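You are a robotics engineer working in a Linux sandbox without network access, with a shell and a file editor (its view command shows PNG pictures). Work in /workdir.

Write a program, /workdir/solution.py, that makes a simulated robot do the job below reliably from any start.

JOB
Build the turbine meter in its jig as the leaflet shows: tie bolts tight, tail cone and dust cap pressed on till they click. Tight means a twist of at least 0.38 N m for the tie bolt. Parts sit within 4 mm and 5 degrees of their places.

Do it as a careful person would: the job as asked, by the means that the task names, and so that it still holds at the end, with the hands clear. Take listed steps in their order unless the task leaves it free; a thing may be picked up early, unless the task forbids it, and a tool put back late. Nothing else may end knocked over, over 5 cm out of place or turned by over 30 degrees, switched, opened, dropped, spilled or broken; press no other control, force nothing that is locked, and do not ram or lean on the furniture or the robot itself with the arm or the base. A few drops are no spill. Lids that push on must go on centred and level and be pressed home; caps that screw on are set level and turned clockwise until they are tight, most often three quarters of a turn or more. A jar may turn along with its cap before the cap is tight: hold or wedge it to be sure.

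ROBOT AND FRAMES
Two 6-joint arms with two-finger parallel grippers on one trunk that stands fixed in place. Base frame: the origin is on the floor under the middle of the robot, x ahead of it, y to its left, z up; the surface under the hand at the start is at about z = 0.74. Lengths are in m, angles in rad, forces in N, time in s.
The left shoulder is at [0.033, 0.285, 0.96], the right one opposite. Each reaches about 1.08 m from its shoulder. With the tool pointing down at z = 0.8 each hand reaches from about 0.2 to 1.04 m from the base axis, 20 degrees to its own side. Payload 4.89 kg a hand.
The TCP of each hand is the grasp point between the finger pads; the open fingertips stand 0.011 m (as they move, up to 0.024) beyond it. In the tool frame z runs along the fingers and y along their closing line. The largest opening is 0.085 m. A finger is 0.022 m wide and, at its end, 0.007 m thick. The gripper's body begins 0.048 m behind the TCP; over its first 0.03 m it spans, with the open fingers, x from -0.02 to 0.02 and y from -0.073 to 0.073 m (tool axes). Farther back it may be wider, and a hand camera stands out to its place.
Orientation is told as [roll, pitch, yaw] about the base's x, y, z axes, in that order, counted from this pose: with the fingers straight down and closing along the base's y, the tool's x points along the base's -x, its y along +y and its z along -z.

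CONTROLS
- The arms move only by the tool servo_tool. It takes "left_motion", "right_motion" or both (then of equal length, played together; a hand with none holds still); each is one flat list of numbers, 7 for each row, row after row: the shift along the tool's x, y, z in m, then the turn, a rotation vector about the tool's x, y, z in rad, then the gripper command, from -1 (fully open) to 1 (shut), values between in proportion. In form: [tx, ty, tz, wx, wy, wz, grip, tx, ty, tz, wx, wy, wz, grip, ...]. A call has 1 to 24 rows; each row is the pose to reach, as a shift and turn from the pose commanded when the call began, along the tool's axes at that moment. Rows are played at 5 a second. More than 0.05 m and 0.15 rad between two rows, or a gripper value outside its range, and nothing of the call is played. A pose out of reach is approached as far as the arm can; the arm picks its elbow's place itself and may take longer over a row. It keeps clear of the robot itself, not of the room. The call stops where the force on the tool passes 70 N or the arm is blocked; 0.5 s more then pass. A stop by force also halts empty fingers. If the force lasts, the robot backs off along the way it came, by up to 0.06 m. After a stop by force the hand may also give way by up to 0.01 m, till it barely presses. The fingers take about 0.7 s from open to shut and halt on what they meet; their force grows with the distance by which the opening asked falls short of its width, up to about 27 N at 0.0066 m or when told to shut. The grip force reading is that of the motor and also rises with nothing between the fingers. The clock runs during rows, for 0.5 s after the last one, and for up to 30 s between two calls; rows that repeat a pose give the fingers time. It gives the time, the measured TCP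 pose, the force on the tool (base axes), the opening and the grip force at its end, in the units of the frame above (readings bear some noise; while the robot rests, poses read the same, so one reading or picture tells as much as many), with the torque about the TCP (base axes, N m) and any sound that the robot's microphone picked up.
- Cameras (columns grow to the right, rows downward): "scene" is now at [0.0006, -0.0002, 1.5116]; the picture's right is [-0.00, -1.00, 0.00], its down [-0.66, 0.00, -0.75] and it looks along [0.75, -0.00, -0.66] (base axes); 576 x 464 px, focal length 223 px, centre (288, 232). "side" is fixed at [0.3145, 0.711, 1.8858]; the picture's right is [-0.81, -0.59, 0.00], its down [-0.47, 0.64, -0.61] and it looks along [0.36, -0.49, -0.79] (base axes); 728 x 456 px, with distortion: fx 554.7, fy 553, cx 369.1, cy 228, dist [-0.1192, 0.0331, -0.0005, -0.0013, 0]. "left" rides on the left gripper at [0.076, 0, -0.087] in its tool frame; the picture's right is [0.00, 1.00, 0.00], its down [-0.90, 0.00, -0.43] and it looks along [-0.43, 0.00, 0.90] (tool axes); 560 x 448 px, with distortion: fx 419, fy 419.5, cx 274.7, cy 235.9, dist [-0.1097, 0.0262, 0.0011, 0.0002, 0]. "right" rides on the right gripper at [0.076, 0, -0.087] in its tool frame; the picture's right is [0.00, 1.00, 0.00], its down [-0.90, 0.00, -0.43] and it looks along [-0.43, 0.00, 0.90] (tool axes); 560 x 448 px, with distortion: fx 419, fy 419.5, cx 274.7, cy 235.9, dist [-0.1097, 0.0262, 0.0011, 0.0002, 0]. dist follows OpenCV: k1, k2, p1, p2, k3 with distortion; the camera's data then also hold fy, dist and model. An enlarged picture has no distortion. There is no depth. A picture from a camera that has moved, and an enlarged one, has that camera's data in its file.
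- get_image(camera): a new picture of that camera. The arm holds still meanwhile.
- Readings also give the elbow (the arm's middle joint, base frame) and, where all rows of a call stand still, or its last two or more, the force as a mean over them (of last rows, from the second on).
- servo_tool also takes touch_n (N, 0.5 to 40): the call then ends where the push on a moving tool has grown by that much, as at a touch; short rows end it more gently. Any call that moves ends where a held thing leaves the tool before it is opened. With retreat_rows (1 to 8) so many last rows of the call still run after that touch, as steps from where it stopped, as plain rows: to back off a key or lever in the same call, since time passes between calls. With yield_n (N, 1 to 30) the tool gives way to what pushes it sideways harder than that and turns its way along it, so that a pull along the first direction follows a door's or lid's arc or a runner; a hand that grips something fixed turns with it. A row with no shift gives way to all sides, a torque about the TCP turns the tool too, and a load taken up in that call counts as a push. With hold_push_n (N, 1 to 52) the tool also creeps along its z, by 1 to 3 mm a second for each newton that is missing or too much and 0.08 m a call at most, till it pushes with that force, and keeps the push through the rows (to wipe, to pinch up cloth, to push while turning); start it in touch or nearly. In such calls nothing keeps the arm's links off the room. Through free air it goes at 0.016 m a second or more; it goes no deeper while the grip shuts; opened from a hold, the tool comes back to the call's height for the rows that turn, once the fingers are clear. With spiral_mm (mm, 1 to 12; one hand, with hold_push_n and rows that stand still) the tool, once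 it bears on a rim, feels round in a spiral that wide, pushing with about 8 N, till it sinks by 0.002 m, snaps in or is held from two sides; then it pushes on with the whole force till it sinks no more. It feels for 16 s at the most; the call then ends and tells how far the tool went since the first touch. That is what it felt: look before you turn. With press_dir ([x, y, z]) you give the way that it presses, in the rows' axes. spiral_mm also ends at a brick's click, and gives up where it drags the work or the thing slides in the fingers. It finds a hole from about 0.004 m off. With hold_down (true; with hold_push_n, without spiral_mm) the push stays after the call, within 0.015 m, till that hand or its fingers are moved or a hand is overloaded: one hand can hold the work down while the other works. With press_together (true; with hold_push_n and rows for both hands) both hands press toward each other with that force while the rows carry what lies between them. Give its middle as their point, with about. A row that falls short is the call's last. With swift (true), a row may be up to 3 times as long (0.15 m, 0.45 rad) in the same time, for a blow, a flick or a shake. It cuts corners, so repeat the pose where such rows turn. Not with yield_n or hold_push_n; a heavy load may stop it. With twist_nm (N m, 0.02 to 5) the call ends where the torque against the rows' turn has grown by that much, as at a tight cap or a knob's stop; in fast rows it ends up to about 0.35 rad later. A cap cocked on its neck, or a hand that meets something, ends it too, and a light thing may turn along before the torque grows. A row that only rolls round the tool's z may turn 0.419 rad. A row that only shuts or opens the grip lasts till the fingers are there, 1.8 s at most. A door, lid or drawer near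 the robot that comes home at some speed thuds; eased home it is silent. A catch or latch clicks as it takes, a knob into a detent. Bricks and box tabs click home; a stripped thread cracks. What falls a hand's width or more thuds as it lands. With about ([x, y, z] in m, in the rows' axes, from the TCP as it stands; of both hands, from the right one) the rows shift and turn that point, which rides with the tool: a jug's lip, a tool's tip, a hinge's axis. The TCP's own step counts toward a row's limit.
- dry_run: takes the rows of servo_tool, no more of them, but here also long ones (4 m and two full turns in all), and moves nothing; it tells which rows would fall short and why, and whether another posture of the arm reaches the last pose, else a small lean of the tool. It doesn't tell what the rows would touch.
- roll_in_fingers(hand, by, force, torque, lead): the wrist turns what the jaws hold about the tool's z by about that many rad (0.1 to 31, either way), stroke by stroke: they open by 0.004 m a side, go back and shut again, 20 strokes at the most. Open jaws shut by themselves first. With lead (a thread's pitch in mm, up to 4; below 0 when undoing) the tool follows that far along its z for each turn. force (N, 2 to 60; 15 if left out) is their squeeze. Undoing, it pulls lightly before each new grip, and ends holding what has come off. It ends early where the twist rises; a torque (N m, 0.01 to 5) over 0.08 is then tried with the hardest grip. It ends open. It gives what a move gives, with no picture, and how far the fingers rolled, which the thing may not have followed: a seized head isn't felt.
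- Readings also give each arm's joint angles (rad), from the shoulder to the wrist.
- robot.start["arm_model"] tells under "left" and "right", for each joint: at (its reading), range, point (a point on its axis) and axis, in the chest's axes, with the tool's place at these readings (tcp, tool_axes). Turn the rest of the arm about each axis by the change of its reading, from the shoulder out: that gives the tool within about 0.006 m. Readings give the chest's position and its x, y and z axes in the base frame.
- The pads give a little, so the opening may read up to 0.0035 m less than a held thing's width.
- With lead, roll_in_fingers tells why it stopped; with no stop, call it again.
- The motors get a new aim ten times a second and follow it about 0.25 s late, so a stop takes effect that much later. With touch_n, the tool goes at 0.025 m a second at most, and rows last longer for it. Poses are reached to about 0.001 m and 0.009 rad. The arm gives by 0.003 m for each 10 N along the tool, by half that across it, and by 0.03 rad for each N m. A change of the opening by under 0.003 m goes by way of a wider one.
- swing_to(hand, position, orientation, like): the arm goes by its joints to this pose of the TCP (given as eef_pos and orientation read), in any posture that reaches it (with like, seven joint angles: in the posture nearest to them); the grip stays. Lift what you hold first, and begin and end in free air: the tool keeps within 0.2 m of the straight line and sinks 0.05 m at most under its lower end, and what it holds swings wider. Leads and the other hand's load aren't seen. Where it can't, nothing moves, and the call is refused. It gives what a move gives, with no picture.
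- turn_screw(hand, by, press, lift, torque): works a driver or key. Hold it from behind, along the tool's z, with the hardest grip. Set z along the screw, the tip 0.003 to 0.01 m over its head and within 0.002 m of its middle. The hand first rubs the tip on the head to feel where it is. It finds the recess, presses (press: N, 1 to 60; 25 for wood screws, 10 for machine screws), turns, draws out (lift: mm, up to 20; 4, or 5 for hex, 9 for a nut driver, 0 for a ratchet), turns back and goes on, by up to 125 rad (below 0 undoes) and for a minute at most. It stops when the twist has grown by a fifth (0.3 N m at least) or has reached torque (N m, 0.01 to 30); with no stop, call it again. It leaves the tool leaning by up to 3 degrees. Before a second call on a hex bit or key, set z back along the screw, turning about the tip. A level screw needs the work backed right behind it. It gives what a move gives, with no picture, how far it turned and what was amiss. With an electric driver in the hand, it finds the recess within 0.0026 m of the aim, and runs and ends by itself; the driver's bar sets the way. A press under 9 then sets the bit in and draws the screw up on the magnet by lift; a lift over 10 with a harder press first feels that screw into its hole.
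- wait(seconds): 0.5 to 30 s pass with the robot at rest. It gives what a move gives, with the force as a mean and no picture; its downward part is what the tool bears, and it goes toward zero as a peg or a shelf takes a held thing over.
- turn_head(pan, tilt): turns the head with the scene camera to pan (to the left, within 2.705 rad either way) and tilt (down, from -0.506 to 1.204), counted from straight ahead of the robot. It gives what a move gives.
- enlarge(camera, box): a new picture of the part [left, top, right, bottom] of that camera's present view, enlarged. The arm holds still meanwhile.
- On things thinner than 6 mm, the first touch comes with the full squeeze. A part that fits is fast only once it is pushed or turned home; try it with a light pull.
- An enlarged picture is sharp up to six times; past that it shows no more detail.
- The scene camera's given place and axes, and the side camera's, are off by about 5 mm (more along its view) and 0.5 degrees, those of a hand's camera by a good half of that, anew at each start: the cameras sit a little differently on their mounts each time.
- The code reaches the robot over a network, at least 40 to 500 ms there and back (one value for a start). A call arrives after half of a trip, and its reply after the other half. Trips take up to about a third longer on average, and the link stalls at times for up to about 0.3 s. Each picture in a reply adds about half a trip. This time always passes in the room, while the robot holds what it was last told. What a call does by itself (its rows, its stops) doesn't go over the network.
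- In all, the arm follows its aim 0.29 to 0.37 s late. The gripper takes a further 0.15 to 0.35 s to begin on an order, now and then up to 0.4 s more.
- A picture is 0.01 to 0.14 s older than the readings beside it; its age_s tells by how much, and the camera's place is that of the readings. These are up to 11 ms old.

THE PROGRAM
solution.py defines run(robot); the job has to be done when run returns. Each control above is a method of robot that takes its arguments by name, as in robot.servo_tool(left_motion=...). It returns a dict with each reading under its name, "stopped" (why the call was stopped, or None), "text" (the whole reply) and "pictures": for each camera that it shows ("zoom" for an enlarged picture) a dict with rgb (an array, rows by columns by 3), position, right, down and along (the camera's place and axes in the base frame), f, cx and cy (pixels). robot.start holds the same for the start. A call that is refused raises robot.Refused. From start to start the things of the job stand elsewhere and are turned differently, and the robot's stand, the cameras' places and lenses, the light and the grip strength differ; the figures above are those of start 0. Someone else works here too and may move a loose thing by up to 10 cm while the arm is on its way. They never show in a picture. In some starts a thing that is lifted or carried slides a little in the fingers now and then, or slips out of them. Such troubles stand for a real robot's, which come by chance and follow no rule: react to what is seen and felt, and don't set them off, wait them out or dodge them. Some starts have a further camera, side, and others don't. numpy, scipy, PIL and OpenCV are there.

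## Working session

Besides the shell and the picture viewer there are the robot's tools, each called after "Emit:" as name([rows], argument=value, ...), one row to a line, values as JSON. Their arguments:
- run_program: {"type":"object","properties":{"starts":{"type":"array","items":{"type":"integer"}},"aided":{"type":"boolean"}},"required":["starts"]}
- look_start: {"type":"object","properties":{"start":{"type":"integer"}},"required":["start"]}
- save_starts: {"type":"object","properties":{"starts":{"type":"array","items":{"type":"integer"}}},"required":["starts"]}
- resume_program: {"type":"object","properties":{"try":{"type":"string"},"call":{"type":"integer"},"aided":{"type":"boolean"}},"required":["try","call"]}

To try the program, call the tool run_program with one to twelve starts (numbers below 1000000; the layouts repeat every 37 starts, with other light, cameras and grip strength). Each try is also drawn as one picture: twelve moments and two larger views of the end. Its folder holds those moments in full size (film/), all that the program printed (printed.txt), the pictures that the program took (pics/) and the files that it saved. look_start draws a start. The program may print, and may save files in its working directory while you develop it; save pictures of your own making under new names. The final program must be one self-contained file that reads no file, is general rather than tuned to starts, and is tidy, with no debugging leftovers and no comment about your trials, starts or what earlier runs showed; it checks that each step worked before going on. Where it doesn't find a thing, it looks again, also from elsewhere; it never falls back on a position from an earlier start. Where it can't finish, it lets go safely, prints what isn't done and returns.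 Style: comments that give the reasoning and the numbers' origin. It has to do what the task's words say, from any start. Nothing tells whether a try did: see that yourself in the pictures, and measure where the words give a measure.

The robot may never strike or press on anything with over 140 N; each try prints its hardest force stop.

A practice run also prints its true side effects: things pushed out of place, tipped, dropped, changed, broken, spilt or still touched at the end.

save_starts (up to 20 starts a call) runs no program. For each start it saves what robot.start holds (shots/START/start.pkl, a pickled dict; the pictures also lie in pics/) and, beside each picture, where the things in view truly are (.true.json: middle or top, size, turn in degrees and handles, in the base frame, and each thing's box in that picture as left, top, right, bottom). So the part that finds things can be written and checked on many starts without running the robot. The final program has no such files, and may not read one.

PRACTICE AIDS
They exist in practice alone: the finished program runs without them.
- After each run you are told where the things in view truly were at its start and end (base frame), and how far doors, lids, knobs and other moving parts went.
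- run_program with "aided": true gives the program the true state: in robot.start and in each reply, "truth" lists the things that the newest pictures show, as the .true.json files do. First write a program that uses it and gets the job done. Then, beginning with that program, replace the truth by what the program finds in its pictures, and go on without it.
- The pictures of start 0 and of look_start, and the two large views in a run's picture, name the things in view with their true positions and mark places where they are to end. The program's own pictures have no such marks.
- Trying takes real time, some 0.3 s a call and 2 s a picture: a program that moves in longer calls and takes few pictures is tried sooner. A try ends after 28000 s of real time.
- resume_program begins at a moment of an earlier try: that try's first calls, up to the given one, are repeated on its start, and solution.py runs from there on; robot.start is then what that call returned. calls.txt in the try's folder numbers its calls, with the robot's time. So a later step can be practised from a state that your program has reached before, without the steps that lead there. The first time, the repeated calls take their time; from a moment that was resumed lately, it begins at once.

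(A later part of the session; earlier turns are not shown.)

```bash
cd /workdir && cat src/d_hand.py src/e_board.py
```

```text
# --------------------------------------------------------------------------
# The arms
# --------------------------------------------------------------------------

OPEN = 85 * MM
# The hand camera as drawn: it looks 25.5 degrees inward from beside the fingers.
CAMERA_MOUNT = pose((0.076, 0, -0.087), turn([0, -25.47 * DEG, 0]) @ about_z(np.pi / 2))


def tip_reach(opening):
    """How far the fingertips stand beyond the TCP: they swing on links of 55 mm."""
    return np.sqrt((55 * MM) ** 2 - (opening / 2 - 6.5 * MM) ** 2) - 30.7 * MM


def finger_boxes(opening):
    """Pad, finger and linkage of either side as boxes (low and high corner) in the tool's frame."""
    boxes = []
    for half_width, inner, outer, back, front in ((11, 0, 7, 38, 0), (7.5, 7, 14, 38, 6),
                                                  (18, 0, 33, 100, 38)):
        for side in (-1, 1):
            corners = np.array([(-half_width, inner, -back), (half_width, outer, -front)]) * MM
            corners = (corners + [0, opening / 2, tip_reach(opening)]) * [1, side, 1]
            boxes.append((corners.min(0), corners.max(0)))
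    return boxes


# Palm, wrist, camera with its bracket, and the box opposite it, as seen by the other hand.
BODY_BOXES = np.array([[(-20, -45, -100), (20, 45, -48)], [(-45, -45, -300), (45, 45, -100)],
                       [(38, -16, -126), (100, 16, -81)], [(-56, -19, -121), (-35, 19, -83)]]) * MM


@functools.cache
def hand_boxes(opening):
    return np.concatenate([finger_boxes(opening), BODY_BOXES])


def clearance(tool, opening, cloud, least=0.012):
    """The least distance between the hand and a cloud of points, if under least."""
    x, y, z = tool[:3, :3].T @ (cloud - tool[:3, 3]).T
    for low, high in hand_boxes(opening):
        near = np.flatnonzero(z < high[2] + least)
        near = near[(y[near] > low[1] - least) & (y[near] < high[1] + least)]
        local = np.c_[x[near], y[near], z[near]]
        gaps = np.maximum(np.maximum(low - local, local - high), 0)
        least = np.sqrt((gaps * gaps).sum(1).min(initial=least ** 2))
    return least


def tool_axes(yaw, pitch=0.0):
    """Fingers down, turned by yaw, then tipped by pitch away from the camera's side."""
    return about_z(yaw) @ turn([0, -pitch, 0]) @ TOOL_DOWN


class Arm:
    # From robot.start["arm_model"]: upper arm plus forearm, the wrist's offsets to the side
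    # and ahead, and from the wrist to the TCP.
    LENGTH, SIDEWAYS, AHEAD, HAND = 0.817, 0.134, 0.100, 0.242
    SPARE = 6 * MM  # keeps the elbow bent by 0.24 rad
    ROLL = 2.8  # the last joint turns 3.05 rad either way
    TILT = 63 * DEG  # any flatter, and the wrist would come down to the bench

    def __init__(self, robot, side):
        self.robot, self.side = robot, side
        self.inward = 1 if side == "right" else -1
        self.shoulder = np.array([0.06, -0.42 * self.inward, 0.96])
        # Parked, the hand is over the gap between the robot and the bench.
        self.park = pose((0.45, -0.40 * self.inward, 1.15), TOOL_DOWN)
        self.mount, self.lens = CAMERA_MOUNT, robot.start["pictures"][side]
        self.reply = robot.start
        self.aim = self.tool  # the pose last commanded, which rows are counted from
        self.asked = OPEN
        self.clicks = 0  # how many the microphone has picked up

    def read(self, name):
        return np.array(self.reply[f"{self.side}_{name}"])

    @property
    def tool(self):
        axes = Rotation.from_euler("xyz", self.read("orientation")).as_matrix()
        return pose(self.read("eef_pos"), axes @ TOOL_DOWN)

    @property
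    def opening(self):
        return float(self.read("grip_width"))

    @property
    def force(self):
        return self.read("wrist_force")

    def holds(self, width):
        """Whether the fingers are shut on something this wide. The pads give by up to 3.5 mm."""
        return self.asked == 0 and -4.5 * MM < self.opening - width < 1.5 * MM

    # ---- reach

    def heading(self, point):
        return np.arctan2(*(point - self.shoulder)[1::-1])

    def posture(self, tool):
        """The reach that is left at this pose, and the last joint's angle."""
        wrist = tool[:3, 3] - self.HAND * tool[:3, 2] - self.shoulder
        distance = np.hypot(*wrist[:2])
        if distance < 0.27:  # the hand would meet its own shoulder
            return -1.0, 0.0
        heading = np.arctan2(wrist[1], wrist[0]) - self.inward * np.arcsin(self.SIDEWAYS / distance)
        across = np.array([-np.sin(heading), np.cos(heading), 0])
        x, y, z = tool[:3, 2]
        ahead = unit([-z * across[1], z * across[0], x * across[1] - y * across[0]])  # z cross across
        joint = wrist - self.AHEAD * ahead - self.inward * self.SIDEWAYS * across
        roll = np.arctan2(-tool[:3, 1] @ ahead, -tool[:3, 0] @ ahead)
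        return min(self.LENGTH - self.SPARE - np.linalg.norm(joint), (distance - 0.27) / 4), roll

    def strain(self, tool, lift):
        """What it costs to work at this pose and to come and go by lift; infinite if out of reach."""
        (spare, roll), (spare_above, _) = self.posture(tool), self.posture(shifted(tool, lift))
        spare = min(spare, spare_above)
        if spare < 0 or abs(roll) > self.ROLL or -tool[2, 2] < np.cos(self.TILT):
            return np.inf
        return (roll / 3) ** 2 + (1 - min(spare / 0.025, 1)) ** 2

    def leaned(self, tool, pivot=None, most=50 * DEG):
        """The pose, with the fingers tipped outward about pivot just as far as reach demands."""
        pivot = tool[:3, 3] if pivot is None else pivot
        axis = about_z(self.heading(pivot)) @ [0, -1, 0]
        for angle in np.arange(0, most, 1 * DEG):
            trial = nudged(tool, np.r_[0, 0, 0, angle * axis], pivot)
            if self.posture(trial)[0] >= 0:
                return trial
        return None

    # ---- moving

    def line(self, start, goal, step, angle):
        """Poses from start to goal. The wrist turns the way that its range allows."""
        ends = []
        for tool in (start, goal):
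            upright = tool[:3, :3] @ TOOL_DOWN
            yaw, middle = yaw_of(upright), self.heading(tool[:3, 3]) + self.posture(tool)[1]
            ends.append(np.r_[tool[:3, 3], turn_vector(swing(UP, upright[:, 2]))[:2],
                              middle + wrap(yaw - middle)])
        change = ends[1] - ends[0]
        count = 1 + int(max(np.linalg.norm(change[:3]) / step, np.linalg.norm(change[3:]) / angle))
        return [pose(x[:3], turn([*x[3:5], 0]) @ tool_axes(x[5]))
                for x in np.linspace(*ends, count + 1)[1:]]

    def play(self, poses, opening=None, **options):
        """Runs through the poses. Gives why the robot stopped, or None."""
        self.asked = self.asked if opening is None else float(np.clip(opening, 0, OPEN))
        for first in range(0, len(poses), 24):
            chunk, rows = poses[first:first + 24], []
            for tool in chunk:
                step = inverse(self.aim) @ tool
                rows += [*step[:3, 3], *turn_vector(step), 1 - 2 * self.asked / OPEN]
            self.take(self.robot.servo_tool(**{self.side + "_motion": [float(x) for x in rows]},
                                            **options), chunk[-1])
            if self.reply["stopped"]:
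                return self.reply["stopped"]
        return None

    def take(self, reply, goal=None):
        """Notes a reply. The robot resets its commanded pose wherever it falls short."""
        self.reply = reply
        self.clicks += any(line.startswith("heard") and ("snap" in line or "click" in line)
                           for line in reply["text"].splitlines())
        miss = np.eye(4) if goal is None else inverse(goal) @ self.tool
        # Play in the joints accounts for up to 3 mm and 0.015 rad.
        arrived = np.linalg.norm(miss[:3, 3]) < 3.5 * MM and np.linalg.norm(turn_vector(miss)) < 0.02
        self.aim = goal if goal is not None and arrived and not reply["stopped"] else self.tool

    def move(self, goal, opening=None, step=0.03, angle=0.12, **options):
        """Goes straight to goal; the repeated row lets the arm come to rest."""
        return self.play(self.line(self.aim, goal, step, angle) + [goal], opening, **options)

    def steer(self, goal, point=(0, 0, 0), **options):
        """Like move, but counted from where this point of the hand truly is.

        A turn of under 0.008 rad is the wrist's play, and would only swing to the other side.
        """
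        true = self.tool
        axes = (self.aim if angle_between(self.aim, true) < 0.008 else true)[:3, :3]
        self.aim = pose(carry(true, point) - axes @ point, axes)
        return self.move(goal, **options)

    def press(self, poses, force, **options):
        """Like play, while the tool presses straight down with this force."""
        down = [float(x) for x in -self.aim[2, :3]]
        return self.play(poses, hold_push_n=force, press_dir=down, **options)

    def grip(self, opening):
        self.play([self.aim], opening)

    def rest(self, seconds=0.5):
        self.take(self.robot.wait(seconds=seconds), self.aim)

    # ---- looking

    def viewing(self, point, axes, distance):
        """The pose with these axes from which the camera looks straight at point."""
        return pose(point - axes @ carry(CAMERA_MOUNT, [0, 0, distance]), axes)

    def look(self, point=None, size=None, box=(0, 0, 560, 448)):
        """An enlarged picture: of box, or of a patch of this size around point."""
        if point is not None:
            lens = self.lens
            local = carry(inverse(self.tool @ self.mount), point)
            local[2] = max(local[2], 0.05)
            pixel = cv2.projectPoints(local, np.zeros(3), np.zeros(3), np.eye(3),
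                                      np.array(lens["dist"], float))[0].ravel()
            whole = np.array(lens["rgb"].shape[1::-1])
            # Six times is the most that adds detail.
            half = whole / 2 * np.clip(size * lens["f"] / local[2] / whole[1], 1 / 6, 1)
            middle = np.clip(pixel * lens["f"] + [lens["cx"], lens["cy"]], half, whole - half)
            box = (*(middle - half), *(middle + half))
        picture = self.robot.enlarge(camera=self.side, box=[float(x) for x in box])
        picture = picture["pictures"]["zoom"]
        # The TCP's reading has the truer place. The picture's own axes are a second
        # reading of the orientation, so the two are averaged.
        tool = self.tool
        second = (given_camera(picture) @ inverse(CAMERA_MOUNT))[:3, :3]
        tool = pose(tool[:3, 3], turn(turn_vector(second @ tool[:3, :3].T) / 2) @ tool[:3, :3])
        return View(picture, tool @ self.mount, tool, self.opening)


# --------------------------------------------------------------------------
# The board. Its frame lies on its top face under the jig's axis, with x toward
# the leaflet. Its fittings keep their places on it.
# --------------------------------------------------------------------------

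BOARD_TOP = 0.748  # first guess of the height; the calibration measures it
BOARD_THICKNESS = 8 * MM
BOARD_LOW, BOARD_HIGH = np.array([-0.13, -0.35]), np.array([0.16, 0.35])
PEGS = [(x, y, 0) for y in (0.118, 0.2) for x in (-0.08, 0.002)]
SLEEVES = [(0.05, y, 0) for y in (-0.235, -0.28, -0.325)]
RAILS = [(0.1233, y, 0) for y in (-0.2674, -0.3464)]
GASKET_LEVEL = 9.3 * MM  # on the shoulder of its peg
KEY_PLACE = pose((0.109, -0.2555, 0.013), turn([np.pi / 2, 0, 0]))  # lying across the rails
# Loose parts lie between the bench's front edge and the leaflet.
FIELD_LOW, FIELD_HIGH = np.array([-0.19, -0.57]), np.array([0.225, 0.57])


def block(low, high, step=3):
    """A box (mm) as a cloud of points."""
    sides = [np.linspace(a, b, 2 + int((b - a) / step)) for a, b in zip(low, high)]
    return np.stack(np.meshgrid(*sides), -1).reshape(-1, 3) * MM


# The leaflet is set up a little differently each time. It stays behind this leaning wall.
LEAFLET = block((0, -290, 0), (0, 290, 280), 8) @ turn([0, 20 * DEG, 0]).T + (0.195, 0, -BOARD_THICKNESS)
# The board's outline and the lettering on it.
MARKINGS = block((*BOARD_LOW / MM, -8), (*BOARD_HIGH / MM, 0))
MARKINGS = np.vstack([MARKINGS[np.isclose(MARKINGS[:, :2], BOARD_LOW).any(1)
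                               | np.isclose(MARKINGS[:, :2], BOARD_HIGH).any(1)],
                      block((143, 235, 0), (155, 340, 0))])


def off_board(points):
    """The level step from the board to each point (board frame); zero on the board."""
    points = np.asarray(points)[..., :2]
    return points - np.clip(points, BOARD_LOW, BOARD_HIGH)


def rests(shape, place):
    """The ways the shape may rest near this place: on the board, beside it, or across its edge."""
    beyond = np.maximum(BOARD_LOW - place[:2], place[:2] - BOARD_HIGH)
    doubt = 8 * MM
    ways = [pose((*place[:2], 0))] * int(beyond.max() < max(shape.span - shape.radius, doubt))
    ways += [pose((*place[:2], -BOARD_THICKNESS))] * int(beyond.max() > shape.radius - doubt)
    if -doubt < beyond.max() < shape.span + doubt:
        outward = np.diag(np.sign(place[:2]))[beyond > -shape.radius]
        for x, y in [*outward] + [unit(outward.sum(0))] * (len(outward) == 2):
            # Its rim is on the bench, and the board's edge is one to two radii from there.
            for lever in np.linspace(shape.radius, 2 * shape.span, 3):
                lean = min(np.arcsin(BOARD_THICKNESS / lever), 42 * DEG)
                axes = turn(lean * np.array([-y, x, 0]))
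                foot = np.r_[place[:2], shape.radius * np.sin(lean) - BOARD_THICKNESS]
                ways.append(pose(foot - axes[:, 2] * [1, 1, 0] * shape.height / 2, axes))
    return ways


def find_board(view):
    """Matches the brown board on the green bench. Gives the board's frame."""
    cell = 5 * MM
    xs, ys = np.arange(-0.1, 1.5, cell), np.arange(-1.4, 1.4, cell)
    plane = np.stack([*np.meshgrid(xs, ys, indexing="ij"), np.full((len(xs), len(ys)), BOARD_TOP)], -1)
    colours = np.log(view.rgb.astype(np.float32) + 12)
    redness = colours[..., 0] - colours[..., 1]
    redness = np.clip(redness - np.median(redness), -0.12, 0.2)
    plan = cv2.remap(redness, view.project(plane).astype(np.float32), None, cv2.INTER_LINEAR)
    half = 90
    steps = np.arange(-half, half + 1) * cell
    grid = np.stack(np.meshgrid(steps, steps, indexing="ij"), -1)
    plan = np.pad(plan, half)
    best = (-np.inf, None)
    for yaw in np.arange(-88, 89, 1.5) * DEG:  # the robot stands on the front side
        local = grid @ about_z(yaw)[:2, :2]
        outside = np.maximum(BOARD_LOW - local, local - BOARD_HIGH).max(-1)
        inner, rim = (outside < 0) & (outside > -0.05), (outside > 0) & (outside < 0.04)
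        template = (inner / inner.sum() - rim / rim.sum()).astype(np.float32)
        _, contrast, _, (column, row) = cv2.minMaxLoc(cv2.matchTemplate(plan, template, cv2.TM_CCORR))
        if contrast > best[0]:
            best = contrast, pose((xs[row], ys[column], BOARD_TOP), about_z(yaw))
    return best[1]


def calibrate(sights, jig):
    """Finds the cameras' true mounts and the jig's pose from views of the jig.

    sights: (arm, view) pairs. Turning the hand moves a wrong mount's idea of the jig about,
    so the mounts are right when all views agree. Gives the worst view's match and the jig.
    """
    arms = list(dict.fromkeys(arm for arm, _ in sights))
    found = [refine([view], BASE, view.slide(BASE, jig, 15 * MM)[1])[1]
             for _, view in sights]
    seen = [inverse(view.camera) @ frame for (_, view), frame in zip(sights, found)]
    # How firmly each view holds the jig, softened by the noise of the arm's readings.
    weights = []
    for (_, view), frame in zip(sights, found):
        rows = edge_equations(view, BASE, frame, view.eye, 0.3 * MM)[0]
        spread = np.linalg.inv(rows.T @ rows / 4 + np.eye(6)) + np.diag([(0.12 * MM) ** 2] * 3 + [4e-4 ** 2] * 3)
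        weights.append(np.linalg.cholesky(np.linalg.inv(spread)).T)

    def unpack(x):
        mounts = {arm: CAMERA_MOUNT @ pose(x[4 + 6 * k:][:3], turn(x[7 + 6 * k:][:3]))
                  for k, arm in enumerate(arms)}
        return pose(jig[:3, 3] + x[:3], about_z(x[3]) @ jig[:3, :3]), mounts

    def misfit(x):
        frame, mounts = unpack(x)
        parts = [x[4:] / np.tile([4 * MM] * 3 + [0.008] * 3, len(arms))]  # the mounts' tolerance
        for (arm, view), local, weight in zip(sights, seen, weights):
            camera = view.tool @ mounts[arm]
            error = camera @ local @ inverse(frame)
            eye = camera[:3, 3]
            parts.append(weight @ np.r_[carry(error, eye) - eye, turn_vector(error)])
        return np.concatenate(parts)

    x = least_squares(misfit, np.zeros(4 + 6 * len(arms)), loss="soft_l1", f_scale=2, x_scale=MM).x
    jig, mounts = unpack(x)
    for arm, view in sights:
        arm.mount, view.camera = mounts[arm], view.tool @ mounts[arm]
    return [refine([view], BASE, jig, slack=[0.15 * MM] * 3 + [1e-3] * 3, reaches=[0.3 * MM] * 2)[0]
            for _, view in sights], jig
```

```bash
cd /workdir && cat src/e_parts.py
```

```text
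def headroom(tool, opening):
    """How far the hand may sink from this pose (board frame).

    The fingertips keep 1.2 mm over the board or the bench, the rest of the hand 8 mm.
    """
    tips = [(x * MM, side * (opening / 2 + y * MM), tip_reach(opening) - back * MM)
            for x in (-11, 0, 11) for y, back in ((0, 0), (7, 0), (14, 6)) for side in (-1, 1)]
    tips = carry(tool, tips)
    floor = -BOARD_THICKNESS * (np.linalg.norm(off_board(tips), axis=1) > 1.5 * MM)
    body = (hand_boxes(opening)[4:] * tool[2, :3]).min(1).sum(1).min() + tool[2, 3]
    return min((tips[:, 2] - floor).min() - 1.2 * MM, body - 8 * MM)


# --------------------------------------------------------------------------
# The parts
# --------------------------------------------------------------------------

class Thing:
    """A shape and its pose in the room; None while that isn't known."""

    def __init__(self, shape, frame=None):
        self.shape, self.frame = shape, frame

    @property
    def cloud(self):
        return carry(self.frame, self.shape.cloud)

    def middle(self, frame=None):
        return carry(self.frame if frame is None else frame, self.shape.middle)


class Part(Thing):
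    """A thing to be picked up.

    tint: its usual colour, as View.tint gives it.
    width: the diameter at which it is gripped; zone: between which heights over its foot it
    has that diameter; tips: how high the fingertips should be (all in mm).
    """

    def __init__(self, name, shape, tint, width, zone, tips):
        super().__init__(shape)
        self.name, self.tint = name, np.array(tint)
        self.width, self.zone, self.tips = width * MM, np.array(zone) * MM, tips * MM
        self.propped = False  # its height and lean are known, whatever it rests on
        self.haunts = []  # the poses to look at first, should it get lost
        self.misses = []  # places where a close look didn't find it

    def grasp(self, yaw, pitch):
        """The tool's pose in the part's frame. Tipped pads take it near their lower corner."""
        axes = tool_axes(yaw, pitch)
        contact = [5 * MM * np.clip(pitch / (16 * DEG), -1, 1), 0, tip_reach(self.width)]
        return pose(UP * self.tips - axes @ contact, axes)

    def bite(self, hold):
        """Over what length the pads bear on the part."""
        heights = np.arange(*self.zone, 0.2 * MM)
        x, _, z = carry(inverse(hold), heights[:, None] * UP).T
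        return 0.2 * MM * ((abs(x) < 11 * MM) & (z < tip_reach(self.width))).sum()

    def stances(self):
        """The grasps worth trying as it stands or lies now, each with its cost."""
        if lean_of(self.frame) < 45 * DEG and self.shape is not KEY:
            return [((pitch / 20) ** 2, self.grasp(yaw * DEG, pitch * DEG))
                    for yaw in range(0, 360, 15) for pitch in range(-32, 41, 8)]
        # In a slanting grasp the hand can stand the part up or lay it down. The fingers close
        # along a line that is level both ways: for the key, that of its short arm.
        yaw = np.pi / 2 if self.shape is KEY else np.arctan2(self.frame[2, 1], self.frame[2, 0])
        return [(abs(abs(pitch) - 60) / 20 + abs(shift) / 20,
                 shifted(self.grasp(yaw + flip, pitch * DEG), UP * shift * MM))
                for flip in (0, np.pi) for shift in (0, -4, 4)
                for pitch in (-90, -60, -55, -50, -45, -38, 38, 45, 50, 55, 60, 90)]

    def sits(self, seats, slack, frame=None):
        """Whether it is within slack of a seat, and turned from it by 4 degrees for each 3 mm."""
        frame = self.frame if frame is None else frame
        return any(np.linalg.norm(self.middle(frame) - self.middle(seat)) < slack
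                   and (angle_between(frame, seat) if self.shape.period
                        else np.linalg.norm(frame[:3, 2] - seat[:3, 2])) < slack / (43 * MM)
                   for seat in seats)

    def discord(self, view, frame):
        """Zero if the picture has the part's colour at this pose, more as it differs."""
        points = carry(frame, self.shape.body[0].cloud[::3])
        points = points[view.shows(points)]
        if len(points) < 5:
            return 1.0
        tint = np.median(view.tint(view.project(points)[None])[0], 0)
        # Light and camera may halve or double the saturation, and add a cast of about 0.1.
        expected = self.tint * np.clip(tint @ self.tint / (self.tint @ self.tint), 0.55, 2)
        return max(np.linalg.norm(tint - expected) - 0.1 - 0.2 * np.linalg.norm(expected), 0.0)


def scattered_parts():
    """The biggest and most colourful come first: once found, they can't be taken for others."""
    return [Part("outlet flange", FLANGE, (-0.5, 0.33), 40, (12, 35), 17),
            Part("inlet spool", SPOOL, (-0.36, 0.28), 50, (0, 29), 10),
            Part("dust cap", CAP, (0.38, -0.58), 45.8, (0, 13), 2.5),
            Part("rotor", ROTOR, (1.0, -0.05), 30, (0, 13), 2.5),
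            Part("clear housing", HOUSING, (-0.02, -0.01), 50, (10, 49), 28),
            Part("shaft carrier", CARRIER, (-0.01, 0.0), 50, (0, 13.5), 2.5),
            Part("pick-up collar", COLLAR, (0.04, -0.05), 59, (0, 14), 2.5),
            Part("flow straightener", STRAIGHTENER, (0.05, -0.13), 31.6, (0, 29.5), 20),
            Part("bearing", BEARING, (0.1, -0.06), 16, (0, 7.7), 1.5),
            Part("bearing", BEARING, (0.1, -0.06), 16, (0, 7.7), 1.5),
            Part("tail cone", CONE, (0.05, -0.08), 16, (0, 11.5), 2.5)]


def laid_out_parts(board):
    """The parts that begin on the board's fittings."""
    gasket = "gasket", GASKET, (-0.39, -0.37), 50, (0, 4), -1
    bolt = "tie bolt", BOLT, (0.03, -0.03), 13, (130, 138), 131
    key = "hex key", KEY, (0.03, -0.03), 6.8, (0, 82), 61
    parts = []
    for kind, place in ([(gasket, pose(place + UP * GASKET_LEVEL)) for place in PEGS]
                        + [(bolt, pose(place)) for place in SLEEVES] + [(key, KEY_PLACE)]):
        parts.append(Part(*kind))
        parts[-1].frame, parts[-1].propped = board @ place, True
    return parts


# --------------------------------------------------------------------------
# Finding and measuring parts
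# --------------------------------------------------------------------------

def likeliest(view, shape, ways, doubt):
    """Tries each of several poses. Gives the best match and pose."""
    match, frame = best_of(view.slide(shape, way, doubt, whole=False) for way in ways)
    if shape.period and lean_of(frame) < 45 * DEG:
        return best_yaw(view, shape, frame, shape.period)
    return match, frame


def search(part, views, board):
    """Looks all over the field for the part. Gives the merit and pose of the likeliest find."""
    def rated(view, match, frame):
        place = carry(inverse(board), part.middle(frame))
        inside = (place[:2] > FIELD_LOW).all() and (place[:2] < FIELD_HIGH).all()
        misses = sum(apart(frame, miss) < 0.012 for miss in part.misses)
        return inside * match - 3 * part.discord(view, frame) - 0.15 * misses, frame, place, view

    spots = block((*FIELD_LOW / MM + 20, 0), (*FIELD_HIGH / MM - 20, 0), 65)[::2]
    upright = [rated(view, *view.slide(part.shape, board @ pose(spot), 0.035, whole=False))
               for view in views for spot in spots[view.shows(carry(board, spots))]]
    finds = []
    for _, _, place, view in sorted(upright, key=lambda trial: -trial[0]):
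        if len(finds) < 5 and all(np.linalg.norm(place - find[2]) > 0.015 for find in finds):
            ways = [board @ way for way in rests(part.shape, place)]
            finds.append(rated(view, *likeliest(view, part.shape, ways, 0.012)))
    return best_of(finds)[:2]


def strays(views, board):
    """Where the views show edges that nothing known accounts for; the biggest patch first."""
    cell = 2 * MM
    xs, ys = (np.arange(low, high, cell) for low, high in zip(FIELD_LOW, FIELD_HIGH))
    plane = carry(board, np.stack([*np.meshgrid(xs, ys), np.zeros((len(ys), len(xs)))], -1))
    density = np.zeros(plane.shape[:2], np.float32)
    for view in views:
        view.explain(carry(board, MARKINGS))
        seen = cv2.erode(view.shows(plane).astype(np.uint8), np.ones((7, 7)))
        edges = cv2.GaussianBlur(sum(view.edge_maps(1)), (0, 0), 2)
        edges = cv2.remap(edges, view.project(plane).astype(np.float32), None, cv2.INTER_LINEAR)
        density = np.maximum(density, cv2.GaussianBlur(edges * seen, (0, 0), 2.5))
    count, labels, _, middles = cv2.connectedComponentsWithStats((density > 0.06).astype(np.uint8))
    order = sorted(range(1, count), key=lambda label: -density[labels == label].sum())
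    return [carry(board, (*FIELD_LOW + cell * middles[label], 0)) for label in order]


def recognise(part, views, guess, doubt, known, stack):
    """Finds the part in two views, in any attitude. Gives the merit and the pose.

    known: the things that are near. What has dropped on the stack lies within its outline.
    """
    shape, point = part.shape, part.middle(guess)
    for view, thing in itertools.product(views, known):
        if thing not in stack:
            view.explain(thing.cloud)
    grain = np.clip(shape.extent / 25, 0.5 * MM, 1.5 * MM)
    trials = [sighted(views, shape, pose(point - axes @ shape.middle, axes), doubt, grain)
              for axes in [guess[:3, :3]] + attitudes(shape)]
    for view in views:
        view.screens = known
    wide = np.r_[2 * grain, 1.5 * grain, grain, COARSE_TO_FINE]
    starts = [(frame, wide) for _, frame in sorted(trials, key=lambda trial: -trial[0])[:8]]
    fits = []
    for frame, reaches in [(guess, COARSE_TO_FINE)] + starts:
        match, frame = refine(views, shape, frame, whole=False, reaches=reaches)
        if shape in REVERSIBLE and lean_of(frame) > 90 * DEG:
            frame = frame @ pose(2 * shape.middle, turn([np.pi, 0, 0]))
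        if shape.extras:
            match, frame = refine(views, shape, best_yaw(views[0], shape, frame, shape.period)[1])
        # An outline that borrows the edges of another thing runs through that thing.
        cloud = carry(frame, shape.cloud)
        inside = sum(piece.holds(carry(inverse(thing.frame), cloud)).mean()
                     for thing in known for piece in thing.shape.body)
        discord = max(part.discord(view, frame) for view in views)
        fits.append((match - 3 * discord - 2 * max(inside - 0.1, 0), frame))
    return best_of(fits)


def fit_propped(view, shape, known):
    """Measures a part whose height and lean are known."""
    ray = unit(carry(known, shape.middle) - view.eye)
    normal = UP if ray[2] < -0.5 else ray  # a glancing view doesn't tell the distance
    span = 24 * DEG if shape.period and lean_of(known) < 45 * DEG else 0
    lean = 1e-4 if shape is BOLT else 0.03
    return refine([view], shape, best_yaw(view, shape, known, span, 7 * MM, normal)[1],
                  (2 * MM, 2 * MM, 0.2 * MM, lean, lean, 0.2))


def fit_resting(view, shape, known, board):
    """Measures a part that stands on the board, beside it, or across its edge."""
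    ways = [board @ way for way in rests(shape, carry(inverse(board) @ known, shape.middle))]
    trials = [view.slide(shape, way, 0.01, whole=False) for way in [known] + ways]
    slack = (0.01, 0.01, 2 * MM, 0.2, 0.2, 0.2)
    frame = best_of(refine([view], shape, frame, slack, whole=False)
                    for _, frame in sorted(trials, key=lambda trial: -trial[0])[:3])[1]
    match, frame = refine([view], shape, likeliest(view, shape, [frame], 1 * MM)[1], slack)
    middle = carry(frame, shape.middle)
    if lean_of(frame) < 2.5 * DEG:
        frame = nudged(frame, np.r_[0, 0, 0, turn_vector(swing(frame[:3, 2], UP))], middle)
    # One picture tells the distance poorly, but the lowest point rests on something.
    lowest = carry(frame, shape.cloud)[:, 2].min() - board[2, 3]
    error, ray = min(-lowest, -BOARD_THICKNESS - lowest, key=abs), middle - view.eye
    return match * (abs(error) < 5 * MM), shifted(frame, ray * error / ray[2])


def unspun(shape, frame, like):
    """A round part's turn about its axis is ours to choose: it is taken from like."""
    if shape.period:
        return frame
    return pose(frame[:3, 3], swing(like[:3, 2], frame[:3, 2]) @ like[:3, :3])


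def pivoted(view, frame, angle):
    """The pose after a turn between the pads of the hand that took this view."""
    pads = carry(view.tool, (0, 0, tip_reach(view.opening)))
    return nudged(frame, np.r_[0, 0, 0, view.tool[:3, 1] * angle], pads)


def fit_held(view, shape, guess):
    """Measures a part in the fingers. It may have slid down the pads, and turned there."""
    axes, best = view.tool[:3, :3], (0.0, guess)
    for slid, turned in sorted(itertools.product((0, 3, 6, 9), range(-24, 25, 6)),
                               key=lambda each: each[0] + abs(each[1])):
        frame = shifted(pivoted(view, guess, turned * DEG), -UP * slid * MM)
        frame = view.slide(shape, frame, 5 * MM, grain=0.3 * MM, normal=axes[:, 2])[1]
        trial = refine([view], shape, frame, (5 * MM, 5 * MM, 1.5 * MM, 0.02, 0.1, 0.1), axes)
        if trial[0] > best[0] + 0.02:
            best = trial
        if best[0] > 0.8:
            break
    return best


def fit_held_rod(view, side, shape, guess):
    """Like fit_held, for a bolt or the key.

    The hand's own camera lies in the plane of the pads, so how a rod lies in that plane shows
    only in the view from the side. Its place along its axis shows only at its ends.
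    """
    views, axes = [view, side], view.tool[:3, :3]
    frame = best_of(side.slide(shape, pivoted(view, guess, angle * DEG), 4 * MM, True, 0.3 * MM, axes[:, 1])
                    for angle in range(-24, 25))[1]
    slack = 3 * MM, 1.5 * MM, 1 * MM, 0.02, 0.1, 0.1
    frame = refine(views, shape, frame, slack, axes, reaches=COARSE_TO_FINE[:3])[1]
    along = frame[:3, 2]
    trials = [shifted(frame, along * ((guess - frame)[:3, 3] @ along - slid * MM))
              for slid in np.arange(-2, 10, 0.5)]
    frame = max(trials, key=lambda trial: sum(
        each.slide(shape, trial, 0.3 * MM, True, 0.3 * MM, each.camera[:3, 2])[0] for each in views))
    return refine(views, shape, frame, slack, axes)
```

```bash
cd /workdir && cat src/f_bench.py
```

```text
# --------------------------------------------------------------------------
# The bench: where things are, and safe moves among them
# --------------------------------------------------------------------------

FOUND = 0.36  # true finds rate 0.4 to 0.8 in a survey, chance ones up to 0.35
MATCHED = 0.55  # a close fit matches 0.65 to 1 of a true outline, and under 0.5 of a false one
PRESENT = 0.4  # enough where the pose is known beforehand: a bare place matches under 0.3


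class Bench:
    def __init__(self, robot):
        self.robot = robot
        self.arms = [Arm(robot, side) for side in ("left", "right")]
        self.workers = []  # the arms that reach the jig
        self.board = pose((0, 0, BOARD_TOP))
        self.pegs, self.sleeves, self.rails = [], [], []
        self.stack = []  # the jig with its base, and all that is fitted
        self.loose = scattered_parts()
        self.surveys = 0

    def things(self, *without):
        return [thing for thing in self.pegs + self.sleeves + self.rails + self.stack + self.loose
                if thing not in without and thing.frame is not None]

    def near(self, frame, *without):
        """The things that could hide, or be in the way of, one at this pose."""
        return [thing for thing in self.things(*without)
                if apart(thing.frame, frame) < 0.08 + thing.shape.extent / 2]

    def obstacles(self, point, *without):
        """The points of all things that a hand working at point could meet."""
        cloud = np.vstack([thing.cloud for thing in self.things(*without)]
                          + [carry(self.board, LEAFLET)])
        # Seen from above, the hand's body ends 0.1 m from the TCP; leaning adds to that.
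        return cloud[np.hypot(*(cloud - point)[:, :2].T) < 0.17 + 1.2 * (cloud[:, 2] - point[2])]

    def other(self, arm):
        return next(each for each in self.arms if each is not arm)

    def nearest(self, point):
        return min(self.workers, key=lambda arm: np.linalg.norm(point - arm.shoulder))

    # ---- moving

    def travel(self, arm, goal, opening=None, below=0.025):
        """Goes to goal by way of a height that clears everything on the bench.

        below: how far the fingers or their load hang under the TCP.
        """
        self.park(self.other(arm))
        self.cross(arm, goal, opening, below)

    def park(self, arm):
        if apart(arm.aim, arm.park) > 0.01:
            self.cross(arm, arm.park, None, 0.025)

    def cross(self, arm, goal, opening, below):
        # The bolts in their sleeves stand 138 mm high, the finished meter 165 mm.
        height = max([self.board[2, 3] + 0.165] + [each.cloud[:, 2].max() for each in self.things()])
        path = [arm.aim]
        if apart(arm.aim, goal) > 0.015 or angle_between(arm.aim, goal) > 0.2:
            for end in (arm.aim, goal):
                over = arm.leaned(shifted(end, UP * max(height + 0.015 + below - end[2, 3], 0)))
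                path += arm.line(path[-1], end if over is None else over, 0.04, 0.13)
        stopped = arm.play(path[1:] + arm.line(path[-1], goal, 0.03, 0.12) + [goal], opening)
        if stopped:
            raise Trouble(f"the {arm.side} arm was stopped on its way: {stopped.split(';')[0]}")

    def sight(self, arm, point, yaw, pitch, distance):
        """Takes the hand to where its camera looks at point, and says whether it could."""
        cloud = self.obstacles(point)
        for farther in np.arange(0, 0.2, 0.04):
            goal = arm.leaned(arm.viewing(point, tool_axes(yaw, pitch), distance + farther), point)
            if goal is not None and clearance(goal, OPEN, cloud, 0.03) > 0.025:
                self.travel(arm, goal, OPEN)
                return True
        return False

    # ---- the jig

    def find_jig(self):
        picture = self.robot.start["pictures"]["scene"]
        for pan in (0, -0.6, 0.6, 0):
            self.board = find_board(View(picture))
            self.workers = [arm for arm in self.arms
                            if np.hypot(*(self.board[:3, 3] - arm.shoulder)[:2]) < 0.97]
            if self.workers and self.measure_jig():
                return self.furnish()
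            for arm in self.arms:
                self.park(arm)
            self.robot.turn_head(pan=pan, tilt=0.75)
            picture = self.robot.get_image(camera="scene")["pictures"]["scene"]
        raise Stuck("the jig can't be found")

    def measure_jig(self):
        """Measures the jig and calibrates the hand cameras on it. Says whether the views agree."""
        arm, jig = self.workers[0], self.board[:3, 3]
        if not self.sight(arm, jig, arm.heading(jig), 0, 0.3):
            return False
        view = arm.look(jig, 0.22)
        frame = view.slide(BASE, self.board, 0.04, grain=1 * MM)[1]
        match, frame = refine([view], BASE, best_yaw(view, BASE, frame, 18 * DEG)[1], STANDING)
        note("jig", match)
        if match < PRESENT:
            return False
        self.board, jig = frame, frame[:3, 3]
        sights = [(arm, arm.look(jig, 0.15)) for arm in self.workers
                  for yaw, pitch, far in ((0, -20, 0.24), (80, 0, 0.23), (0, 20, 0.27), (-80, 0, 0.23))
                  if self.sight(arm, jig, arm.heading(jig) + yaw * DEG, pitch * DEG, far)]
        matches, self.board = calibrate(sights, self.board)
        note("calibrated", matches, self.board)
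        return np.median(matches) > PRESENT

    def furnish(self):
        """Enters what has its place on the board."""
        self.stack = [Thing(JIG_PINS, self.board), Thing(BASE, self.board)]
        self.pegs, self.sleeves, self.rails = (
            [Thing(shape, self.board @ pose(place)) for place in places]
            for shape, places in ((PEG, PEGS), (SLEEVE, SLEEVES), (RAIL, RAILS)))
        self.loose += laid_out_parts(self.board)

    # ---- the parts

    def survey(self):
        """Pictures the whole field and finds the standing parts. Each survey stands elsewhere."""
        yaw, pitch, distance = ((0, 0, 0.6), (50, -12, 0.5), (-50, -12, 0.5))[self.surveys % 3]
        self.surveys += 1
        views = []
        for side in (-1, 1):
            spot = carry(self.board, (0.11 if yaw == 0 else 0.02, 0.24 * side, 0))
            arm = self.nearest(spot)
            if self.sight(arm, spot, yaw_of(self.board) + yaw * side * DEG, pitch * DEG, distance):
                views += [arm.look(carry(self.board, (x, y * side, 0)), 0.27)
                          for x in (-0.075, 0.11) for y in (0.125, 0.4)]
        # A part keeps its place if a picture shows it there, or if none has a clear view of it.
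        for part in self.loose:
            if part.frame is not None and not part.propped:
                matches = [view.slide(part.shape, part.frame, 3 * MM)[0] for view in views
                           if view.shows(part.cloud).all()]
                if max(matches, default=1) < FOUND:
                    note("gone", part.name, matches)
                    part.frame = None
        for thing, view in itertools.product(self.things(), views):
            view.explain(thing.cloud)
        for part in self.loose:
            if views and part.frame is None and part.shape not in RODS:
                merit, frame = search(part, views, self.board)
                note("survey", part.name, merit, frame)
                if merit > FOUND:
                    part.frame = frame
                    for view in views:
                        view.explain(part.cloud)
        return views

    def find(self, part):
        """Makes sure that the part's pose is known."""
        if part.frame is not None or any(self.examine(part, each) for each in part.haunts):
            return
        for _ in range(3):
            views = self.survey()
            guesses = [pose(spot - part.shape.middle + UP * min(part.shape.radius, 0.015))
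                       for spot in strays(views, self.board)[:4]]
            if part.frame is not None:
                guesses.insert(0, part.frame)
            if any(self.examine(part, guess) for guess in guesses):
                return
        raise Stuck(f"the {part.name} can't be found")

    def examine(self, part, guess):
        """Looks from two sides for the part, however it lies, and says whether it is near guess."""
        shape, point = part.shape, part.middle(guess)
        arm, doubt = self.nearest(point), 0.02 + shape.extent / 3
        part.frame, part.propped = None, False
        views = [arm.look(point, 2 * (shape.extent + doubt)) for yaw in (-70, 70)
                 if self.sight(arm, point, arm.heading(point) + yaw * DEG, 0, 0.33)]
        if len(views) < 2:
            return False
        match, frame = recognise(part, views, guess, doubt, self.near(guess), self.stack)
        note("examine", part.name, match, frame, guess, view=views[0], shape=shape, fit=frame)
        note("examine2", part.name, view=views[1], shape=shape, fit=frame)
        if match > MATCHED:
            part.frame, part.propped = frame, True
        else:
            part.misses.append(guess)
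        return part.propped

    def close_view(self, arm, part, frame, margin):
        """An enlarged picture of the part at this pose."""
        size = 2 * part.shape.span + part.shape.height * (0.5 + np.sin(lean_of(frame)) / 2)
        view = arm.look(part.middle(frame), size + margin)
        view.screens = self.near(frame, part)
        return view

    def locate(self, arm, part):
        """Measures the part's pose in a close picture, and says whether it is there."""
        shape, known = part.shape, part.frame
        view = self.close_view(arm, part, known, 0.025)
        if part.propped:
            match, frame = fit_propped(view, shape, known)
        else:
            match, frame = fit_resting(view, shape, known, self.board)
        note("locate", part.name, match, frame, part.discord(view, frame), view=view, shape=shape, fit=frame)
        if match < (PRESENT if part.propped else MATCHED) or part.discord(view, frame) > 0.1:
            part.misses.append(known)
            part.frame, part.propped = None, False
            return False
        part.frame = unspun(shape, frame, known)
        return True

    def broadside(self, arm, tool):
        """How squarely the idle hand sees the plane of this hand's pads: 0 is edge on, 1 face on."""
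        return abs(tool[:3, 1] @ unit((self.other(arm).park - tool)[:3, 3]))

    def side_view(self, arm, point, mark):
        """A picture of what the arm holds at point, taken by the idle hand from its parking place.

        That far off, the camera's aim errs by some mm. The mark, whose place is known, sets it right.
        """
        other = self.other(arm)
        x, y, z = point - other.park[:3, 3]
        pitch = min(np.arctan2(np.hypot(x, y), -z) - 25 * DEG, 40 * DEG)
        goal = pose(other.park[:3, 3], tool_axes(np.arctan2(y, x), pitch))
        if angle_between(other.aim, goal) > 0.15 or other.asked < OPEN:
            other.move(goal, OPEN)
        top = carry(mark.frame, UP * mark.shape.height)
        view = other.look((point + top) / 2 + UP * 0.005, 0.13 + np.linalg.norm(point - top) / 2)
        view.hands.append((arm.tool, hand_boxes(arm.opening)))
        view.screens = self.near(mark.frame, mark)
        axes = view.camera[:3, :3]
        frame = view.slide(mark.shape, mark.frame, 0.012, normal=axes[:, 2])[1]
        match, frame = refine([view], mark.shape, frame, [5 * MM] * 2 + [1e-5] * 4, axes)
        note("side", "mark", match, axes.T @ (frame - mark.frame)[:3, 3] / MM, view=view, shape=mark.shape, fit=frame)
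        view.camera = shifted(view.camera, (mark.frame - frame)[:3, 3])
        view.screens.append(mark)
        return view


# --------------------------------------------------------------------------
# Choosing grasps
# --------------------------------------------------------------------------

HOVER = 65 * MM  # the hand looks from this far before its grasp; a bolt is then out of its sleeve
ABOVE = 20 * MM  # a part is measured in the fingers this far over where it enters
RETREAT = 40 * MM  # the hand looks at its work from this far back
EXACT, ROUGH = 3 * MM, 10 * MM  # how near its seat a part must end: in the meter, and elsewhere

# Where a part is to go. seats: its poses there, which differ only by a turn about the axis.
# entry: how far over its seat it first meets anything. drop: how far over its seat it may be
# let go, where the fingers can't follow it. host: the cloud of what it goes on; others: of the
# rest that stands near. mark: the thing that it meets first. arms: those that may take it there.
Goal = collections.namedtuple("Goal", "seats slack entry drop host others mark arms")
# hold: the tool's pose in the part's frame. seat: the goal's pose that suits this hold.
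Grasp = collections.namedtuple("Grasp", "arm hold opening seat")


def passage(tool, way, opening, cloud):
    """The hand's least clearance at this pose and on its way from there."""
    return min(clearance(shifted(tool, share * way), opening, cloud) for share in (0, 0.25, 0.5, 1))


def way_in(hold):
    """From where the hand comes (part's frame): along the axis, or along well slanted fingers."""
    return UP if hold[2, 2] < -np.cos(42 * DEG) else -hold[:3, 2]


def way_to(part, hold):
    """From where the hand comes to the part where it lies (part's frame)."""
    return way_in(hold) if lean_of(part.frame) < 45 * DEG else -hold[:3, 2]


def rising(frame):
    """The direction in which a part comes off its seat."""
    return frame[:3, 2] if lean_of(frame) < 5 * DEG else UP


class Planner(Bench):
    def goal(self, part, seats, host, drop=0.0, slack=EXACT):
        """Describes a place for the part on or in the host things."""
        place = seats[0][:3, 3]
        entry, mark, near = 0.0, self.sleeves[1], [np.zeros((0, 3))]
        for thing in host:
            cloud = thing.cloud - place
            top = cloud[np.hypot(*cloud[:, :2].T) < part.shape.radius + 5 * MM, 2].max(initial=0)
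            if top > entry:
                entry, mark = top, thing
            near.append(thing.cloud[cloud[:, 2] > -0.02])
        others = self.obstacles(place, part, *host)
        return Goal(seats, slack, entry, drop, np.vstack(near), others, mark, self.workers)

    def free_spots(self, part):
        """Places on the board with the most room round them, the nearer to the jig the better."""
        spots = carry(self.board, block((-85, -300, 0), (115, 300, 0), 50)[::2])
        cloud = np.vstack([thing.cloud for thing in self.things(part)])[::7]
        merits = [min(np.hypot(*(cloud - spot)[:, :2].T).min(), 0.08)
                  - np.linalg.norm(spot - self.board[:3, 3]) / 30 for spot in spots]
        return [pose(spots[k]) for k in np.argsort(merits)[::-1][:6]]

    def holds(self, part, stances, arms):
        """The grasps that reach the part where it lies: (cost, arm, hold), the cheapest first."""
        found = []
        higher = UP if lean_of(part.frame) < 45 * DEG else part.frame[2, :3]
        for cost, hold in stances:
            lack = max(-headroom(inverse(self.board) @ part.frame @ hold, part.width), 0)
            hold = shifted(hold, higher * lack / (higher @ part.frame[2, :3]))
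            bite, way = part.bite(hold), part.frame[:3, :3] @ way_to(part, hold) * HOVER
            if bite > 2.3 * MM:
                cost += (2 * max(lack, 1 * MM) / bite) ** 2
                found += [(cost + arm.strain(part.frame @ hold, way), arm, hold) for arm in arms]
        return sorted((each for each in found if each[0] < np.inf), key=lambda each: each[0])

    def best_seat(self, arm, part, hold, goal):
        """The easiest of the goal's poses at which the hand has room, with its cost."""
        lift, opening, seats = UP * (goal.entry + ABOVE), part.width + 8 * MM, goal.seats
        costs = np.array([arm.strain(seat @ hold, lift) for seat in seats])
        if part.shape in RODS:
            costs += [4 * max(0.6 - self.broadside(arm, seat @ hold), 0) ** 2 for seat in seats]
        for k in np.argsort(costs)[:np.isfinite(costs).sum()]:
            tool = shifted(seats[k], UP * goal.drop) @ hold
            ways = lift, self.way_off(seats[k], hold)
            if headroom(inverse(self.board) @ tool, opening) > -0.5 * MM and all(
                    passage(tool, way, opening, cloud) > room for way in ways
                    for cloud, room in ((goal.host, 0.3 * MM), (goal.others, 4 * MM))):
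                return costs[k], seats[k]
        return np.inf, None

    @staticmethod
    def way_off(seat, hold):
        return seat[:3, :3] @ way_in(hold) * RETREAT

    def plan(self, part, goal, stances=None):
        """The Grasp that suits both the part's place and the goal, or None."""
        cloud = self.obstacles(part.middle(), part)
        least, best = np.inf, None
        for cost, arm, hold in self.holds(part, stances or part.stances(), goal.arms):
            if cost + 0.3 > least:
                break
            way = way_to(part, hold) * HOVER
            if passage(hold, way, part.width + 4 * MM, part.shape.cloud) < 1.5 * MM:
                continue
            # Open by 7 mm a side, or by 3 mm where room is short; 12 mm of room is plenty.
            tool, way = part.frame @ hold, part.frame[:3, :3] @ way
            crowding, opening = min(
                (extra + 12 * MM / max(passage(tool, way, opening, cloud), 1e-6) - 1, opening)
                for extra, opening in ((0, part.width + 14 * MM), (1.5, part.width + 6 * MM)))
            if crowding < 12 and cost + crowding < least:
                strain, seat = self.best_seat(arm, part, hold, goal)
                if cost + crowding + strain < least:
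                    least, best = cost + crowding + strain, Grasp(arm, hold, opening, seat)
        return best
```

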